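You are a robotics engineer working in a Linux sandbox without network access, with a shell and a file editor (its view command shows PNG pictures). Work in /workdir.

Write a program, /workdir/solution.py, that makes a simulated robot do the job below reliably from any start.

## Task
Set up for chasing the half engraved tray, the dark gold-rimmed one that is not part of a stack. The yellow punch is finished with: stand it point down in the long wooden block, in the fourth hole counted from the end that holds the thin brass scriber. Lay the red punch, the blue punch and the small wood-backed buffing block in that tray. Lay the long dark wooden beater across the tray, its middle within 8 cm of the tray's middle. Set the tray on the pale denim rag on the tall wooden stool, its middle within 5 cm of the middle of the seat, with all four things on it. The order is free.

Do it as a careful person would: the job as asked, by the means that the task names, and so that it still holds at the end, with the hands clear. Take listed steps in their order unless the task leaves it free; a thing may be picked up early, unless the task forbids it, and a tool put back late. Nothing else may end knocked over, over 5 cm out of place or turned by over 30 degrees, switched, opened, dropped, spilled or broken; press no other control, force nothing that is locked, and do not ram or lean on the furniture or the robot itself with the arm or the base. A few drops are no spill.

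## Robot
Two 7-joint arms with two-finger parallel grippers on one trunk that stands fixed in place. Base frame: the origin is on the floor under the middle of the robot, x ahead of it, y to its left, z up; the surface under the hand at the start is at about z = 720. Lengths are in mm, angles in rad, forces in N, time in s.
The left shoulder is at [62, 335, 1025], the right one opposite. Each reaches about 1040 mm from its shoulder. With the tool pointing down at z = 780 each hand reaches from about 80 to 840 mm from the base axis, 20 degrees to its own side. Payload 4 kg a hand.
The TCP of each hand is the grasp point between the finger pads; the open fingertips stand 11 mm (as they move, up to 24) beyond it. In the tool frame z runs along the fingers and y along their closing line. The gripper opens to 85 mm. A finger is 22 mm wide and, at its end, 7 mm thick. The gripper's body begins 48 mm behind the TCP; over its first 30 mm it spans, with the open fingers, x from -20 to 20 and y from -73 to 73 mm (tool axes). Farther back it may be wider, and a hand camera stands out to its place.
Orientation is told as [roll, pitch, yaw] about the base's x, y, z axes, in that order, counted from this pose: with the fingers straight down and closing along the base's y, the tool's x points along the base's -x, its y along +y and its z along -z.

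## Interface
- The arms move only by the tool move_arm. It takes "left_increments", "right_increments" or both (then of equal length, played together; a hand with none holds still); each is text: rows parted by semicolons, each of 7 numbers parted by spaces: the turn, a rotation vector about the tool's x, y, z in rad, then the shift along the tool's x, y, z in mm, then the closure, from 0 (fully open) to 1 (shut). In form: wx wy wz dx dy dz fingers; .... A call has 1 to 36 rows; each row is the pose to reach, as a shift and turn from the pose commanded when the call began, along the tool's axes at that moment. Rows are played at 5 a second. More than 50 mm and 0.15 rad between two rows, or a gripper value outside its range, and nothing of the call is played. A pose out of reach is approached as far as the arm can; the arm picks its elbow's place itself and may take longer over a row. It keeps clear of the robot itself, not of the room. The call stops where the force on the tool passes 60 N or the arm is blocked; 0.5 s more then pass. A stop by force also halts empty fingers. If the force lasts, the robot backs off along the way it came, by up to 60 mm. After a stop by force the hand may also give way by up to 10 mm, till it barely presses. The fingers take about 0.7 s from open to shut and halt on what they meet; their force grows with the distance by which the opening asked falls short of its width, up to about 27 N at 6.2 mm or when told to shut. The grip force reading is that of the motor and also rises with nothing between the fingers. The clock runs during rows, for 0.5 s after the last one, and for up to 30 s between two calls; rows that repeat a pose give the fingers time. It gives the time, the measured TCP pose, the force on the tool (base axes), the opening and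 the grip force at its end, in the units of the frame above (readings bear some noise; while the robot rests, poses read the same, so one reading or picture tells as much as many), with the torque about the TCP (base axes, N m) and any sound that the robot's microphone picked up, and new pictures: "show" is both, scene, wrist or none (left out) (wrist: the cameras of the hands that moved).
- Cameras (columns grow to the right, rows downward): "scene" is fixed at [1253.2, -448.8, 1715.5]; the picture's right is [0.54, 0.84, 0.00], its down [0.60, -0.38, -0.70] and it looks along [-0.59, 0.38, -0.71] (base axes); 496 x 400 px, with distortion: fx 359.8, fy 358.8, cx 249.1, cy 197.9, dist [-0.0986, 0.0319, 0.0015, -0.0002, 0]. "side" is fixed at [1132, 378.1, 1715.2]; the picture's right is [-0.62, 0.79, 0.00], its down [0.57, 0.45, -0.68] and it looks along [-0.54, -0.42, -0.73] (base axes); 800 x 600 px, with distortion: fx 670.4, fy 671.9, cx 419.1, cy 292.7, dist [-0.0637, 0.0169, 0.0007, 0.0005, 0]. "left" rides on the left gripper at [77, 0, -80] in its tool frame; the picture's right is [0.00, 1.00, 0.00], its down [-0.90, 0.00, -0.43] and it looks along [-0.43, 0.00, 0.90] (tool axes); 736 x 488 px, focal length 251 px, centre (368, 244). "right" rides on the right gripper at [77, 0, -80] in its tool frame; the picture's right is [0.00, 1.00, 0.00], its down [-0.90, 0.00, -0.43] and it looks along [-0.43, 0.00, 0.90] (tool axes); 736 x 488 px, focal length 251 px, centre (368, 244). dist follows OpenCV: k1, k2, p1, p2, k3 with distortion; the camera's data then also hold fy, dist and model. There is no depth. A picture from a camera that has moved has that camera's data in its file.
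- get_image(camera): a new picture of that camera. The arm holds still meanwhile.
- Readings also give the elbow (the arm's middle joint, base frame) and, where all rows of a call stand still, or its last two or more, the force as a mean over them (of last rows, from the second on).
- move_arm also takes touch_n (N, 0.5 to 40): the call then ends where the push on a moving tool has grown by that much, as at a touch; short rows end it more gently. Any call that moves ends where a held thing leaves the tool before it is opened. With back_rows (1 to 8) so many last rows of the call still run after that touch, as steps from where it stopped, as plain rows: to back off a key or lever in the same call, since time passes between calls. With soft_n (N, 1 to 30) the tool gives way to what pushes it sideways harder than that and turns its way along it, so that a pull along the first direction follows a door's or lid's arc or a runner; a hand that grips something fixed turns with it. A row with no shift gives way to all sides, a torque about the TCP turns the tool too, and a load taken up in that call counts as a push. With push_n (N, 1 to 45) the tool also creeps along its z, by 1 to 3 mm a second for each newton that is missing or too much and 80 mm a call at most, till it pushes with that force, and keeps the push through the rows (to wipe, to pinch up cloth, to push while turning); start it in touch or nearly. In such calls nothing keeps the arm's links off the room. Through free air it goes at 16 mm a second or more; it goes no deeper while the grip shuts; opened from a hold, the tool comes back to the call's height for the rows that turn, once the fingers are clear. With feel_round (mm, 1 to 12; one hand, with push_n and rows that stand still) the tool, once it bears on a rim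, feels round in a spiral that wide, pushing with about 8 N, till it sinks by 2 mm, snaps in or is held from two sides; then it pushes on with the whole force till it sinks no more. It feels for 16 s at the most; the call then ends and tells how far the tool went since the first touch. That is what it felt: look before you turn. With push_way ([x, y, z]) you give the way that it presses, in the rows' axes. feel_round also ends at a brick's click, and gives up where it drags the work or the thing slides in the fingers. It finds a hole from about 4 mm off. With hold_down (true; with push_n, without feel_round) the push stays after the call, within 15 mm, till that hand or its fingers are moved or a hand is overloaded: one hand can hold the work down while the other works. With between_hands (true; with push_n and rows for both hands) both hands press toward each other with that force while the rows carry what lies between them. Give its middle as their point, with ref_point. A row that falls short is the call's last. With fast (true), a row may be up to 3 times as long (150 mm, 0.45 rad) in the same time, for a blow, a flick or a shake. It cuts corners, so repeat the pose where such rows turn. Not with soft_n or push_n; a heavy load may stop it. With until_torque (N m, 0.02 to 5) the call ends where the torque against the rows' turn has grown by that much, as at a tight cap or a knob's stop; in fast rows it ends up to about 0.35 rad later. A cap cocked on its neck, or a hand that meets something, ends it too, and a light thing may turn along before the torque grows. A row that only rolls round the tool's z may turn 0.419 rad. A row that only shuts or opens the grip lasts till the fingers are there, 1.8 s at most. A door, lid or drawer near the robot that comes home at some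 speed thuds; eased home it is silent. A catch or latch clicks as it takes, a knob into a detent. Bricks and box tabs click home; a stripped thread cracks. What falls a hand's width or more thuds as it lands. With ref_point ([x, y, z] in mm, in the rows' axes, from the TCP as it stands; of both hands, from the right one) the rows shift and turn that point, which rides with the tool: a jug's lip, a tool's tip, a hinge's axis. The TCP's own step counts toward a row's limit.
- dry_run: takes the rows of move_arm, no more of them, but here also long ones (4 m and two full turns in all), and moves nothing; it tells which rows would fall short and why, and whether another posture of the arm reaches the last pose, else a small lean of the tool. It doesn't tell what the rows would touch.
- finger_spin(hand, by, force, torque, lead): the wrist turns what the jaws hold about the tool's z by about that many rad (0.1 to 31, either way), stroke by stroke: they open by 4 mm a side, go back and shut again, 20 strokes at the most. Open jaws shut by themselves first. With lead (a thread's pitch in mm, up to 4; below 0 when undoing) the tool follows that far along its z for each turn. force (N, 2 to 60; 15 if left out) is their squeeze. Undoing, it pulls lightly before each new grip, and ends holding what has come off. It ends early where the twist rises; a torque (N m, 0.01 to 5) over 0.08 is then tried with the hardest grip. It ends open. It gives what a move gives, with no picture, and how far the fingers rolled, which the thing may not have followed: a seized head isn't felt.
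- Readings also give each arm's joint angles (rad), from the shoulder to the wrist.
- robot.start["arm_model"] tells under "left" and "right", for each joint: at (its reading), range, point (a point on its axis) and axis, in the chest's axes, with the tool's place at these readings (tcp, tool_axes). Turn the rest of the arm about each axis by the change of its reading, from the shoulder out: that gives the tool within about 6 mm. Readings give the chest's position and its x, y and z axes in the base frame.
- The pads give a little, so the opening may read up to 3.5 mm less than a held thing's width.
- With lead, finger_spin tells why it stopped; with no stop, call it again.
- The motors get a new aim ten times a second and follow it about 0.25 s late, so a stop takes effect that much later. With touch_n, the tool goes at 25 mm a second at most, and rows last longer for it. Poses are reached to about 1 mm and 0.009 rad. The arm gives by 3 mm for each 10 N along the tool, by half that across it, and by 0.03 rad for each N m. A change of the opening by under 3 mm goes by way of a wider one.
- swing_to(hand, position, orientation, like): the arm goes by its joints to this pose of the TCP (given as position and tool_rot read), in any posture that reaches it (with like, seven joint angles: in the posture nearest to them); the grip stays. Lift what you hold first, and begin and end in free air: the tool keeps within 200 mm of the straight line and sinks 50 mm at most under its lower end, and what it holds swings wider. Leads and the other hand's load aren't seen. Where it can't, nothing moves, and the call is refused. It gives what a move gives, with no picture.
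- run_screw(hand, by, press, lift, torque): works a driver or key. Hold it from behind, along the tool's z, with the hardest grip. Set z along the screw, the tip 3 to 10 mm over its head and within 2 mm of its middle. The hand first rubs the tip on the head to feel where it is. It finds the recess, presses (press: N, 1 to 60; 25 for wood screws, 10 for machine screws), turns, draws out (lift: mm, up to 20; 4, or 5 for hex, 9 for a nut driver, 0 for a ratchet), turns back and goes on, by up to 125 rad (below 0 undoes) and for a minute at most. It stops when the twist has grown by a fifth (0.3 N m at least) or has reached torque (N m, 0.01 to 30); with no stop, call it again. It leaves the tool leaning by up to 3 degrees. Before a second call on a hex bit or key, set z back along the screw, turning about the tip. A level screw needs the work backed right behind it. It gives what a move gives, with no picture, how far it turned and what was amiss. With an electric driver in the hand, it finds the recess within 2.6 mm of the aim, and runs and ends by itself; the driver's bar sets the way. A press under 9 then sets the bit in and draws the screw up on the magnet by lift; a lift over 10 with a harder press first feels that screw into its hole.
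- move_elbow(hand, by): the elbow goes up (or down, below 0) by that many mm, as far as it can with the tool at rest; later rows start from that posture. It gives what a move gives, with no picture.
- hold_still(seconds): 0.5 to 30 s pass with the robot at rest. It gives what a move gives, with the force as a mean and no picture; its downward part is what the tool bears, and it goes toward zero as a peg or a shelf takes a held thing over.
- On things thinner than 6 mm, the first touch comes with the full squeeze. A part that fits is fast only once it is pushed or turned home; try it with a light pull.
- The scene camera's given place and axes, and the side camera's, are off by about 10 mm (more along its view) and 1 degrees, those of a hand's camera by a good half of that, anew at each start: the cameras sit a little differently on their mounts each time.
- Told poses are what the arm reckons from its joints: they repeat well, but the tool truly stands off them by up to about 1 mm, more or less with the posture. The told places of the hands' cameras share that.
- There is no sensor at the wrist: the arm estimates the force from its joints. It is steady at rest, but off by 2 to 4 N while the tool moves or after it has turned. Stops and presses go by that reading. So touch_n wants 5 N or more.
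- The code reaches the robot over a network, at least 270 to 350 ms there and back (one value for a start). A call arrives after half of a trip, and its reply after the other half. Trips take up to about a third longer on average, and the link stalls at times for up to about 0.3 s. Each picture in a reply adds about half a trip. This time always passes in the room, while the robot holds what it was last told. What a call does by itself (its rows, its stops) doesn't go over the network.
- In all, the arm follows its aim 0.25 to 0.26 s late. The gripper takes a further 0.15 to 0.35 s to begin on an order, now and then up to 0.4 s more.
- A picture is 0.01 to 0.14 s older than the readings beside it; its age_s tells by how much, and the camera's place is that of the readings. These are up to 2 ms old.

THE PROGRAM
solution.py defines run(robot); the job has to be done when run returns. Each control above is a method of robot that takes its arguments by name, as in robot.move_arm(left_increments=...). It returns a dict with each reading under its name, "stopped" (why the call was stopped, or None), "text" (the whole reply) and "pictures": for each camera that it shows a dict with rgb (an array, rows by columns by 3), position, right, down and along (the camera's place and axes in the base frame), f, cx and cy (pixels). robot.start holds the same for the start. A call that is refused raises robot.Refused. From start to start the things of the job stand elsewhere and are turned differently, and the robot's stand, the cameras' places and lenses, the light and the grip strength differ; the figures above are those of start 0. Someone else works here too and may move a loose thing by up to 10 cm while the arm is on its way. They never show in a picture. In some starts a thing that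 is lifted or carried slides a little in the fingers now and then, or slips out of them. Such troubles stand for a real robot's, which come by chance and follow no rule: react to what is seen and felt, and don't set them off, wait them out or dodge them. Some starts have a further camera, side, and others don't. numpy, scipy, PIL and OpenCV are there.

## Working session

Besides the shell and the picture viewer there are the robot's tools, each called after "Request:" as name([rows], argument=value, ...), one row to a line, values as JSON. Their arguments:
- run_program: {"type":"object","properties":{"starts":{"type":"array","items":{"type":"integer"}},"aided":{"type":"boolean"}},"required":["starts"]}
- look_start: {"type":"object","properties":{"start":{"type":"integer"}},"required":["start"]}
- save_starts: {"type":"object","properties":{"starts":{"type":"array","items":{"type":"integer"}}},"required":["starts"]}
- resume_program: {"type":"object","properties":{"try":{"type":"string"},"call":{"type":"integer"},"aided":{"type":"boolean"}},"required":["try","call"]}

Start 0 reads:
clock: 0.0
left_position: [346.9, 145.8, 1233.9]
left_tool_rot: [0.0, 0.0, 0.0]
left_wrist_force: [0.0, 0.0, 0.0]
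left_torque: [0.0, 0.0, 0.0]
left_finger_gap: 85.1
left_finger_force: 0.1
left_joint angles: [0.442, 0.106, -0.15, 1.14, 0.017, 1.895, 2.555]
left_elbow: [102.0, 316.0, 1443.0]
right_position: [355.5, -123.6, 1234.0]
right_tool_rot: [-0.002, 0.0, 0.0]
right_wrist_force: [0.0, 0.0, 0.0]
right_torque: [0.0, 0.0, 0.0]
right_finger_gap: 85.1
right_finger_force: 0.1
right_joint angles: [0.602, 0.152, -0.005, 1.087, 0.002, 1.902, 2.534]
right_elbow: [115.0, -299.0, 1441.0]
chest position: [-0.0, -0.1, 1024.8]
chest axes: [[1.0, -0.0002, 0.0], [0.0002, 1.0, 0.0], [0.0, 0.0, 1.0]]
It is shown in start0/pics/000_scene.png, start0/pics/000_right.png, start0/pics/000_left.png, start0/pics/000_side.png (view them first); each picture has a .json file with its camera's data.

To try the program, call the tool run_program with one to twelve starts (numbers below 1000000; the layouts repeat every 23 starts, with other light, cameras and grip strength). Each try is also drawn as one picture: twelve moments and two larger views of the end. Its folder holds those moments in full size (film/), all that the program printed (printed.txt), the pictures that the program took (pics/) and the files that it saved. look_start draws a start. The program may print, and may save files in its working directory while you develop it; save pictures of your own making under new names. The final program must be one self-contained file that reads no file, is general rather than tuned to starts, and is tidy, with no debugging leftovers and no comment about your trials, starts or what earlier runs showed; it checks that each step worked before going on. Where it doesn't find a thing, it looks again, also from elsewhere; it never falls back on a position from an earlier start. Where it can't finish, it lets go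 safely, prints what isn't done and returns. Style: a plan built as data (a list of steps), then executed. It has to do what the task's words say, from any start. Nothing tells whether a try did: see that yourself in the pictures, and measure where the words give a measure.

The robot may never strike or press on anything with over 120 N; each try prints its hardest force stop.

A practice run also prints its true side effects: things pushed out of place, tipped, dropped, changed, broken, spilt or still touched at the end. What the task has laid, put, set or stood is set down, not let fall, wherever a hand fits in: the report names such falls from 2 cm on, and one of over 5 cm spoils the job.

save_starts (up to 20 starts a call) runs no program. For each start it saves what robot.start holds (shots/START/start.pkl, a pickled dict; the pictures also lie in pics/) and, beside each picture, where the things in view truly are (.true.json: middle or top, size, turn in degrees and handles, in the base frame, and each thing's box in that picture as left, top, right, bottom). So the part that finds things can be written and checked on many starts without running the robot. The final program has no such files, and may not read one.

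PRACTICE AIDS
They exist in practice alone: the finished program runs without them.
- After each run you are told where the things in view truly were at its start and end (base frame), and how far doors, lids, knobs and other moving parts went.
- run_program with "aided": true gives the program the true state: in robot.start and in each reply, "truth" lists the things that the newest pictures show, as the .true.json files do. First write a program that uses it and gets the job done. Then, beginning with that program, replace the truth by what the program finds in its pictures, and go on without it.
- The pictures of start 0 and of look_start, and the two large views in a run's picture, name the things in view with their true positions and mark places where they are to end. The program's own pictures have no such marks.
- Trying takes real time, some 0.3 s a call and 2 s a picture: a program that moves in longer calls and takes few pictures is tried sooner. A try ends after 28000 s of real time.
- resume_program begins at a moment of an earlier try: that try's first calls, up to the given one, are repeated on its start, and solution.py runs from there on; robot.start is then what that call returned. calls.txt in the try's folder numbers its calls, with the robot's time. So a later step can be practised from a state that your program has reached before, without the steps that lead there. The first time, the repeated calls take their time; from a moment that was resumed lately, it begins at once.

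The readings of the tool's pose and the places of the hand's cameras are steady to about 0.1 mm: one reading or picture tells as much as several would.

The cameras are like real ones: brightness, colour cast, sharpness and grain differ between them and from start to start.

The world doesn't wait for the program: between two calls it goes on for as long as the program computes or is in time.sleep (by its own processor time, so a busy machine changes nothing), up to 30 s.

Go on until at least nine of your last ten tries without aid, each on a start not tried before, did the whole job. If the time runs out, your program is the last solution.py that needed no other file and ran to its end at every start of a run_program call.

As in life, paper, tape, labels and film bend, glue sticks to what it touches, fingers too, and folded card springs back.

```bash
cd /workdir; ls -laR . | head -50; cat start0/pics/*.json; nproc; free -g; python3 -c "import cv2, scipy, numpy, sys; print(cv2.__version__, scipy.__version__, numpy.__version__, sys.version)"; pip list 2>/dev/null
```

```text
.:
total 16
drwxr-xr-x  4 agent agent 4096 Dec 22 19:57 .
drwxr-xr-x 22 root  root  4096 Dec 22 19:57 ..
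drwxr-xr-x  2 agent agent 4096 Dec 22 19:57 pics
drwxr-xr-x  3 agent agent 4096 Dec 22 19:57 start0

./pics:
total 8
drwxr-xr-x 2 agent agent 4096 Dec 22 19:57 .
drwxr-xr-x 4 agent agent 4096 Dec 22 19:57 ..

./start0:
total 12
drwxr-xr-x 3 agent agent 4096 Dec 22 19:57 .
drwxr-xr-x 4 agent agent 4096 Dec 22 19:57 ..
drwxr-xr-x 2 agent agent 4096 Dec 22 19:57 pics

./start0/pics:
total 2004
drwxr-xr-x 2 agent agent   4096 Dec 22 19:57 .
drwxr-xr-x 3 agent agent   4096 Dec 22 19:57 ..
-rw-r--r-- 1 agent agent    194 Jan  1  1970 000_left.json
-rw-r--r-- 1 agent agent 502402 Jan  1  1970 000_left.png
-rw-r--r-- 1 agent agent    195 Jan  1  1970 000_right.json
-rw-r--r-- 1 agent agent 555912 Jan  1  1970 000_right.png
-rw-r--r-- 1 agent agent    276 Jan  1  1970 000_scene.json
-rw-r--r-- 1 agent agent 305072 Jan  1  1970 000_scene.png
-rw-r--r-- 1 agent agent    275 Jan  1  1970 000_side.json
-rw-r--r-- 1 agent agent 658992 Jan  1  1970 000_side.png
{"position": [270.4, 146.3, 1313.1], "right": [-0.0014, 1.0, -0.0005], "down": [0.9025, 0.0015, 0.4307], "along": [0.4307, 0.0001, -0.9025], "f": 251.1, "cx": 368.0, "cy": 244.0, "age_s": 0.017}{"position": [279.2, -123.8, 1314.2], "right": [-0.0005, 1.0, -0.001], "down": [0.9022, 0.0009, 0.4313], "along": [0.4313, -0.0007, -0.9022], "f": 251.1, "cx": 368.0, "cy": 244.0, "age_s": 0.015}{"position": [1253.2, -448.8, 1715.5], "right": [0.5384, 0.8427, 0.0], "down": [0.6021, -0.3847, -0.6996], "along": [-0.5896, 0.3766, -0.7145], "f": 359.8, "cx": 249.1, "cy": 197.9, "fy": 358.8, "dist": [-0.0986, 0.0319, 0.0015, -0.0002, 0], "model": "radial", "age_s": 0.029}{"position": [1132.0, 378.1, 1715.2], "right": [-0.6168, 0.7871, 0.0], "down": [0.5747, 0.4503, -0.6833], "along": [-0.5379, -0.4215, -0.7301], "f": 670.4, "cx": 419.1, "cy":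 292.7, "fy": 671.9, "dist": [-0.0637, 0.0169, 0.0007, 0.0005, 0], "model": "radial", "age_s": 0.025}2
               total        used        free      shared  buff/cache   available
Mem:               3           0           3           0           0           3
Swap:              0           0           0
4.12.0 1.16.1 2.3.5 3.13.15 (main, Aug  5 2026, 12:25:43) [GCC 15.3.0]
```

View /workdir/start0/pics/000_scene.png

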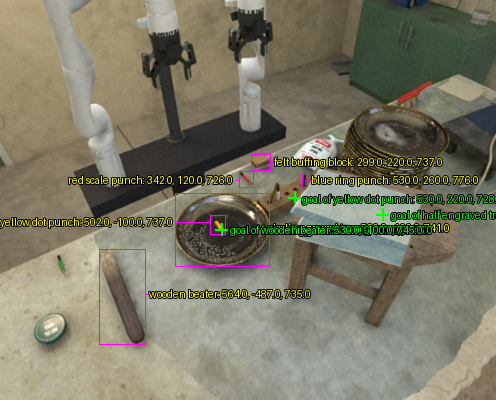

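View /workdir/start0/pics/000_side.png

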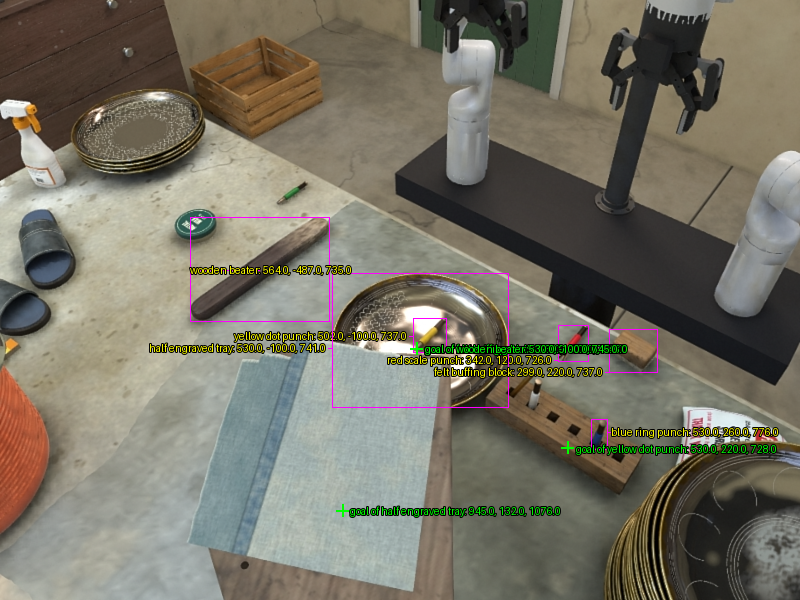

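View /workdir/start0/pics/000_left.png

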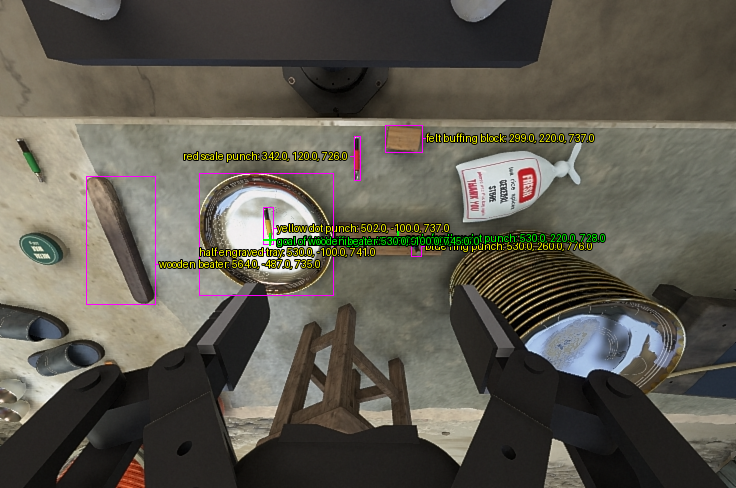

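View /workdir/start0/pics/000_right.png

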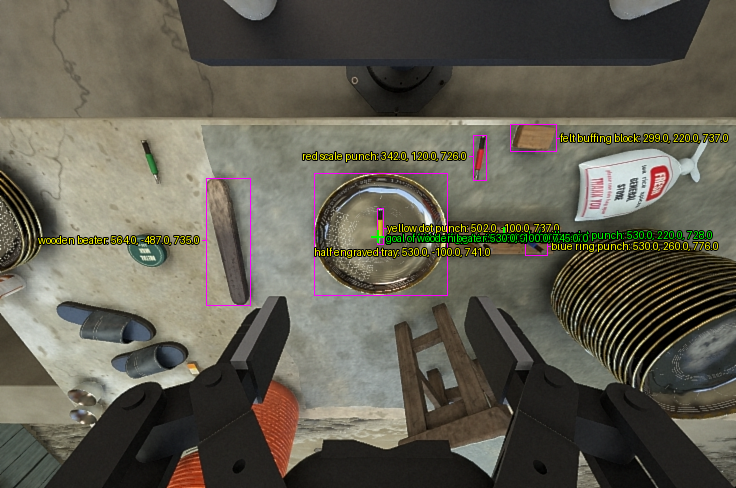

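Request:
save_starts(starts=[0,1,2,3,4,5,6,7,8,9,10,11,12,13,14,15,16,17,18,19])

```text
shots/0: start.pkl, pics/000_scene.true.json, pics/000_right.true.json, pics/000_left.true.json, pics/000_side.true.json
shots/1: start.pkl, pics/000_scene.true.json, pics/000_right.true.json, pics/000_left.true.json, pics/000_side.true.json
shots/2: start.pkl, pics/000_scene.true.json, pics/000_right.true.json, pics/000_left.true.json, pics/000_side.true.json
shots/3: start.pkl, pics/000_scene.true.json, pics/000_right.true.json, pics/000_left.true.json, pics/000_side.true.json
shots/4: start.pkl, pics/000_scene.true.json, pics/000_right.true.json, pics/000_left.true.json, pics/000_side.true.json
shots/5: start.pkl, pics/000_scene.true.json, pics/000_right.true.json, pics/000_left.true.json, pics/000_side.true.json
shots/6: start.pkl, pics/000_scene.true.json, pics/000_right.true.json, pics/000_left.true.json, pics/000_side.true.json
shots/7: start.pkl, pics/000_scene.true.json, pics/000_right.true.json, pics/000_left.true.json, pics/000_side.true.json
shots/8: start.pkl, pics/000_scene.true.json, pics/000_right.true.json, pics/000_left.true.json, pics/000_side.true.json
shots/9: start.pkl, pics/000_scene.true.json, pics/000_right.true.json, pics/000_left.true.json, pics/000_side.true.json
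shots/10: start.pkl, pics/000_scene.true.json, pics/000_right.true.json, pics/000_left.true.json, pics/000_side.true.json
shots/11: start.pkl, pics/000_scene.true.json, pics/000_right.true.json, pics/000_left.true.json, pics/000_side.true.json
shots/12: start.pkl, pics/000_scene.true.json, pics/000_right.true.json, pics/000_left.true.json, pics/000_side.true.json
shots/13: start.pkl, pics/000_scene.true.json, pics/000_right.true.json, pics/000_left.true.json, pics/000_side.true.json
shots/14: start.pkl, pics/000_scene.true.json, pics/000_right.true.json, pics/000_left.true.json, pics/000_side.true.json
shots/15: start.pkl, pics/000_scene.true.json, pics/000_right.true.json, pics/000_left.true.json, pics/000_side.true.json
shots/16: start.pkl, pics/000_scene.true.json, pics/000_right.true.json, pics/000_left.true.json, pics/000_side.true.json
shots/17: start.pkl, pics/000_scene.true.json, pics/000_right.true.json, pics/000_left.true.json, pics/000_side.true.json
shots/18: start.pkl, pics/000_scene.true.json, pics/000_right.true.json, pics/000_left.true.json, pics/000_side.true.json
shots/19: start.pkl, pics/000_scene.true.json, pics/000_right.true.json, pics/000_left.true.json, pics/000_side.true.json
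```

Request:
save_starts(starts=[20,21,22,23,24,25,26,27,28,29,30,31,32,33,34,35,36,37,38,39])

```text
shots/20: start.pkl, pics/000_scene.true.json, pics/000_right.true.json, pics/000_left.true.json, pics/000_side.true.json
shots/21: start.pkl, pics/000_scene.true.json, pics/000_right.true.json, pics/000_left.true.json, pics/000_side.true.json
shots/22: start.pkl, pics/000_scene.true.json, pics/000_right.true.json, pics/000_left.true.json, pics/000_side.true.json
shots/23: start.pkl, pics/000_scene.true.json, pics/000_right.true.json, pics/000_left.true.json, pics/000_side.true.json
shots/24: start.pkl, pics/000_scene.true.json, pics/000_right.true.json, pics/000_left.true.json, pics/000_side.true.json
shots/25: start.pkl, pics/000_scene.true.json, pics/000_right.true.json, pics/000_left.true.json, pics/000_side.true.json
shots/26: start.pkl, pics/000_scene.true.json, pics/000_right.true.json, pics/000_left.true.json, pics/000_side.true.json
shots/27: start.pkl, pics/000_scene.true.json, pics/000_right.true.json, pics/000_left.true.json, pics/000_side.true.json
shots/28: start.pkl, pics/000_scene.true.json, pics/000_right.true.json, pics/000_left.true.json, pics/000_side.true.json
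shots/29: start.pkl, pics/000_scene.true.json, pics/000_right.true.json, pics/000_left.true.json, pics/000_side.true.json
shots/30: start.pkl, pics/000_scene.true.json, pics/000_right.true.json, pics/000_left.true.json, pics/000_side.true.json
shots/31: start.pkl, pics/000_scene.true.json, pics/000_right.true.json, pics/000_left.true.json, pics/000_side.true.json
shots/32: start.pkl, pics/000_scene.true.json, pics/000_right.true.json, pics/000_left.true.json, pics/000_side.true.json
shots/33: start.pkl, pics/000_scene.true.json, pics/000_right.true.json, pics/000_left.true.json, pics/000_side.true.json
shots/34: start.pkl, pics/000_scene.true.json, pics/000_right.true.json, pics/000_left.true.json, pics/000_side.true.json
shots/35: start.pkl, pics/000_scene.true.json, pics/000_right.true.json, pics/000_left.true.json, pics/000_side.true.json
shots/36: start.pkl, pics/000_scene.true.json, pics/000_right.true.json, pics/000_left.true.json, pics/000_side.true.json
shots/37: start.pkl, pics/000_scene.true.json, pics/000_right.true.json, pics/000_left.true.json, pics/000_side.true.json
shots/38: start.pkl, pics/000_scene.true.json, pics/000_right.true.json, pics/000_left.true.json, pics/000_side.true.json
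shots/39: start.pkl, pics/000_scene.true.json, pics/000_right.true.json, pics/000_left.true.json, pics/000_side.true.json
```

```bash
cd /workdir; ls shots/0 shots/0/pics; for f in shots/0/pics/*.true.json; do echo $f; cat $f; echo; done; python3 -c "
import pickle
s=pickle.load(open('shots/0/start.pkl','rb'))
for k,v in s.items():
    if k=='pictures':
        for c,p in v.items(): print(c,{a:(b if a!='rgb' else b.shape) for a,b in p.items()})
    else: print(k,repr(v))
"
```

```text
shots/0:
pics
start.pkl

shots/0/pics:
000_left.json
000_left.png
000_left.true.json
000_right.json
000_right.png
000_right.true.json
000_scene.json
000_scene.png
000_scene.true.json
000_side.json
000_side.png
000_side.true.json
shots/0/pics/000_left.true.json
{"time_s": 0.0, "things": [{"name": "yellow dot punch", "centre": [502.0, -100.0, 737.0], "size": [13.0, 13.0, 96.0], "yaw": -90.0, "tilt": 90, "foot_top_z": [731.0, 744.0], "box": [263, 207, 273, 244]}, {"name": "third hole from the left in the punch block", "top": [530.0, 220.0, 728.0], "size": [17.0, 17.0], "yaw": -90.0}, {"name": "red scale punch", "centre": [342.0, 120.0, 726.0], "size": [13.0, 13.0, 96.0], "yaw": 0.0, "tilt": 90, "foot_top_z": [719.0, 733.0], "box": [354, 136, 360, 180]}, {"name": "half engraved tray", "centre": [530.0, -100.0, 741.0], "size": [322.0, 322.0, 42.0], "yaw": -90.0, "tilt": 0, "foot_top_z": [720.0, 762.0], "box": [199, 173, 333, 295]}, {"name": "blue ring punch", "centre": [530.0, 260.0, 776.0], "size": [13.0, 13.0, 96.0], "yaw": -90.0, "tilt": 0, "foot_top_z": [728.0, 823.0], "box": [411, 239, 421, 256]}, {"name": "felt buffing block", "centre": [299.0, 220.0, 737.0], "size": [70.0, 45.0, 34.0], "yaw": 85.0, "tilt": 0, "foot_top_z": [720.0, 754.0], "box": [385, 125, 422, 152]}, {"name": "wooden beater",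 "centre": [564.0, -487.0, 735.0], "size": [358.0, 47.0, 30.0], "yaw": 177.0, "tilt": 0, "foot_top_z": [720.0, 750.0], "box": [86, 176, 155, 304]}, {"name": "seat of the work stool", "top": [945.0, 132.0, 1076.0], "size": [220.0, 220.0], "yaw": -90.0}]}
shots/0/pics/000_right.true.json
{"time_s": 0.0, "things": [{"name": "yellow dot punch", "centre": [502.0, -100.0, 737.0], "size": [13.0, 13.0, 96.0], "yaw": -90.0, "tilt": 90, "foot_top_z": [731.0, 744.0], "box": [377, 208, 383, 244]}, {"name": "third hole from the left in the punch block", "top": [530.0, 220.0, 728.0], "size": [17.0, 17.0], "yaw": -90.0}, {"name": "red scale punch", "centre": [342.0, 120.0, 726.0], "size": [13.0, 13.0, 96.0], "yaw": 0.0, "tilt": 90, "foot_top_z": [719.0, 733.0], "box": [473, 135, 486, 180]}, {"name": "half engraved tray", "centre": [530.0, -100.0, 741.0], "size": [322.0, 322.0, 42.0], "yaw": -90.0, "tilt": 0, "foot_top_z": [720.0, 762.0], "box": [314, 173, 447, 295]}, {"name": "blue ring punch", "centre": [530.0, 260.0, 776.0], "size": [13.0, 13.0, 96.0], "yaw": -90.0, "tilt": 0, "foot_top_z": [728.0, 823.0], "box": [525, 238, 547, 255]}, {"name": "felt buffing block", "centre": [299.0, 220.0, 737.0], "size": [70.0, 45.0, 34.0], "yaw": 85.0, "tilt": 0, "foot_top_z": [720.0, 754.0], "box": [510, 124, 556, 151]}, {"name": "wooden beater", "centre": [564.0, -487.0, 735.0], "size": [358.0, 47.0, 30.0], "yaw": 177.0, "tilt": 0, "foot_top_z": [720.0, 750.0], "box": [206, 178, 250, 305]}, {"name": "seat of the work stool", "top": [945.0, 132.0, 1076.0], "size": [220.0, 220.0], "yaw": -90.0}]}
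shots/0/pics/000_scene.true.json
{"time_s": 0.0, "things": [{"name": "yellow dot punch", "centre": [502.0, -100.0, 737.0], "size": [13.0, 13.0, 96.0], "yaw": -90.0, "tilt": 90, "foot_top_z": [731.0, 744.0], "box": [210, 215, 225, 234]}, {"name": "third hole from the left in the punch block", "top": [530.0, 220.0, 728.0], "size": [17.0, 17.0], "yaw": -90.0}, {"name": "red scale punch", "centre": [342.0, 120.0, 726.0], "size": [13.0, 13.0, 96.0], "yaw": 0.0, "tilt": 90, "foot_top_z": [719.0, 733.0], "box": [239, 171, 253, 187]}, {"name": "half engraved tray", "centre": [530.0, -100.0, 741.0], "size": [322.0, 322.0, 42.0], "yaw": -90.0, "tilt": 0, "foot_top_z": [720.0, 762.0], "box": [175, 193, 269, 266]}, {"name": "blue ring punch", "centre": [530.0, 260.0, 776.0], "size": [13.0, 13.0, 96.0], "yaw": -90.0, "tilt": 0, "foot_top_z": [728.0, 823.0], "box": [302, 173, 307, 187]}, {"name": "felt buffing block", "centre": [299.0, 220.0, 737.0], "size": [70.0, 45.0, 34.0], "yaw": 85.0, "tilt": 0, "foot_top_z": [720.0, 754.0], "box": [251, 154, 270, 170]}, {"name": "wooden beater", "centre": [564.0, -487.0, 735.0], "size": [358.0, 47.0, 30.0], "yaw": 177.0, "tilt": 0, "foot_top_z": [720.0, 750.0], "box": [99, 249, 145, 344]}, {"name": "seat of the work stool", "top": [945.0, 132.0, 1076.0], "size": [220.0, 220.0], "yaw": -90.0}]}
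shots/0/pics/000_side.true.json
{"time_s": 0.0, "things": [{"name": "yellow dot punch", "centre": [502.0, -100.0, 737.0], "size": [13.0, 13.0, 96.0], "yaw": -90.0, "tilt": 90, "foot_top_z": [731.0, 744.0], "box": [413, 318, 446, 352]}, {"name": "third hole from the left in the punch block", "top": [530.0, 220.0, 728.0], "size": [17.0, 17.0], "yaw": -90.0}, {"name": "red scale punch", "centre": [342.0, 120.0, 726.0], "size": [13.0, 13.0, 96.0], "yaw": 0.0, "tilt": 90, "foot_top_z": [719.0, 733.0], "box": [558, 325, 588, 361]}, {"name": "half engraved tray", "centre": [530.0, -100.0, 741.0], "size": [322.0, 322.0, 42.0], "yaw": -90.0, "tilt": 0, "foot_top_z": [720.0, 762.0], "box": [332, 273, 508, 407]}, {"name": "blue ring punch", "centre": [530.0, 260.0, 776.0], "size": [13.0, 13.0, 96.0], "yaw": -90.0, "tilt": 0, "foot_top_z": [728.0, 823.0], "box": [591, 419, 607, 449]}, {"name": "felt buffing block", "centre": [299.0, 220.0, 737.0], "size": [70.0, 45.0, 34.0], "yaw": 85.0, "tilt": 0, "foot_top_z": [720.0, 754.0], "box": [609, 329, 657, 372]}, {"name": "wooden beater", "centre": [564.0, -487.0, 735.0], "size": [358.0, 47.0, 30.0], "yaw": 177.0, "tilt": 0, "foot_top_z": [720.0, 750.0], "box": [190, 217, 329, 321]}, {"name": "seat of the work stool", "top": [945.0, 132.0, 1076.0], "size": [220.0, 220.0], "yaw": -90.0}]}
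stopped None
text 'clock: 0.0\nleft_position: [346.9, 145.8, 1233.9]\nleft_tool_rot: [0.0, 0.0, 0.0]\nleft_wrist_force: [0.0, 0.0, 0.0]\nleft_torque: [0.0, 0.0, 0.0]\nleft_finger_gap: 85.1\nleft_finger_force: 0.1\nleft_joint angles: [0.442, 0.106, -0.15, 1.14, 0.017, 1.895, 2.555]\nleft_elbow: [102.0, 316.0, 1443.0]\nright_position: [355.5, -123.6, 1234.0]\nright_tool_rot: [-0.002, 0.0, 0.0]\nright_wrist_force: [0.0, 0.0, 0.0]\nright_torque: [0.0, 0.0, 0.0]\nright_finger_gap: 85.1\nright_finger_force: 0.1\nright_joint angles: [0.602, 0.152, -0.005, 1.087, 0.002, 1.902, 2.534]\nright_elbow: [115.0, -299.0, 1441.0]\nchest position: [-0.0, -0.1, 1024.8]\nchest axes: [[1.0, -0.0002, 0.0], [0.0002, 1.0, 0.0], [0.0, 0.0, 1.0]]'
clock 0.0
left_position [346.9, 145.8, 1233.9]
left_tool_rot [0.0, 0.0, 0.0]
left_wrist_force [0.0, 0.0, 0.0]
left_torque [0.0, 0.0, 0.0]
left_finger_gap 85.1
left_finger_force 0.1
left_joint angles [0.442, 0.106, -0.15, 1.14, 0.017, 1.895, 2.555]
left_elbow [102.0, 316.0, 1443.0]
right_position [355.5, -123.6, 1234.0]
right_tool_rot [-0.002, 0.0, 0.0]
right_wrist_force [0.0, 0.0, 0.0]
right_torque [0.0, 0.0, 0.0]
right_finger_gap 85.1
right_finger_force 0.1
right_joint angles [0.602, 0.152, -0.005, 1.087, 0.002, 1.902, 2.534]
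right_elbow [115.0, -299.0, 1441.0]
chest position [-0.0, -0.1, 1024.8]
chest axes [[1.0, -0.0002, 0.0], [0.0002, 1.0, 0.0], [0.0, 0.0, 1.0]]
scene {'position': array([1253.2, -448.8, 1715.5]), 'right': array([0.5384, 0.8427, 0.    ]), 'down': array([ 0.6021, -0.3847, -0.6996]), 'along': array([-0.5896,  0.3766, -0.7145]), 'f': 359.8, 'cx': 249.1, 'cy': 197.9, 'fy': 358.8, 'dist': array([-0.0986,  0.0319,  0.0015, -0.0002,  0.    ]), 'model': 'radial', 'age_s': 0.029, 'rgb': (400, 496, 3)}
right {'position': array([ 279.2, -123.8, 1314.2]), 'right': array([-5.e-04,  1.e+00, -1.e-03]), 'down': array([9.022e-01, 9.000e-04, 4.313e-01]), 'along': array([ 4.313e-01, -7.000e-04, -9.022e-01]), 'f': 251.1, 'cx': 368.0, 'cy': 244.0, 'age_s': 0.015, 'rgb': (488, 736, 3)}
left {'position': array([ 270.4,  146.3, 1313.1]), 'right': array([-1.4e-03,  1.0e+00, -5.0e-04]), 'down': array([0.9025, 0.0015, 0.4307]), 'along': array([ 4.307e-01,  1.000e-04, -9.025e-01]), 'f': 251.1, 'cx': 368.0, 'cy': 244.0, 'age_s': 0.017, 'rgb': (488, 736, 3)}
side {'position': array([1132. ,  378.1, 1715.2]), 'right': array([-0.6168,  0.7871,  0.    ]), 'down': array([ 0.5747,  0.4503, -0.6833]), 'along': array([-0.5379, -0.4215, -0.7301]), 'f': 670.4, 'cx': 419.1, 'cy': 292.7, 'fy': 671.9, 'dist': array([-0.0637,  0.0169,  0.0007,  0.0005,  0.    ]), 'model': 'radial', 'age_s': 0.025, 'rgb': (600, 800, 3)}
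arm_model {'left': {'at': [0.44157, 0.10716, -0.14975, 1.14022, 0.01676, 1.89473, 2.55534], 'range': [[-3.05433, 3.05433], [-2.19911, 2.19911], [-3.05433, 3.05433], [0.03491, 2.53073], [-3.05433, 3.05433], [-2.04204, 2.04204], [-3.05433, 3.05433]], 'point': [[60.0, 330.0, -128.4], [62.3, 334.9, 0.0], [85.4, 331.0, 209.2], [102.1, 316.1, 418.4], [263.3, 201.7, 485.0], [346.9, 146.1, 518.8], [346.9, 145.9, 351.3]], 'axis': [[0.0, 0.0, -1.0], [0.4274, 0.9041, 0.0], [0.0967, -0.0457, 0.9943], [0.5568, 0.8305, -0.016], [0.7901, -0.5235, 0.3188], [0.5524, 0.8336, -0.0001], [0.0004, -0.0004, -1.0]], 'slides': [False, False, False, False, False, False, False], 'tcp': [346.9, 145.8, 209.3], 'tool_axes': [[-1.0, -0.0009, -0.0004], [-0.0009, 1.0, -0.0004], [0.0004, -0.0004, -1.0]]}, 'right': {'at': [0.60266, 0.15115, -0.00611, 1.08699, 0.00227, 1.90328, 2.53352], 'range': [[-3.05433, 3.05433], [-2.19911, 2.19911], [-3.05433, 3.05433], [0.03491, 2.53073], [-3.05433, 3.05433], [-2.04204, 2.04204], [-3.05433, 3.05433]], 'point': [[60.0, -330.0, -128.4], [63.0, -334.4, 0.0], [92.8, -321.7, 208.0], [115.2, -298.5, 416.0], [273.2, -180.7, 484.0], [355.3, -123.4, 518.6], [355.3, -123.4, 351.2]], 'axis': [[0.0, 0.0, 1.0], [-0.5668, 0.8238, 0.0], [-0.124, -0.0853, -0.9886], [-0.5718, 0.8204, 0.0009], [-0.7756, -0.5402, -0.3266], [-0.5712, 0.8208, -0.0012], [-0.0009, 0.0009, 1.0]], 'slides': [False, False, False, False, False, False, False], 'tcp': [355.4, -123.5, 209.1], 'tool_axes': [[-1.0, 0.0001, -0.0009], [0.0001, 1.0, -0.0009], [0.0009, -0.0009, -1.0]]}}
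```

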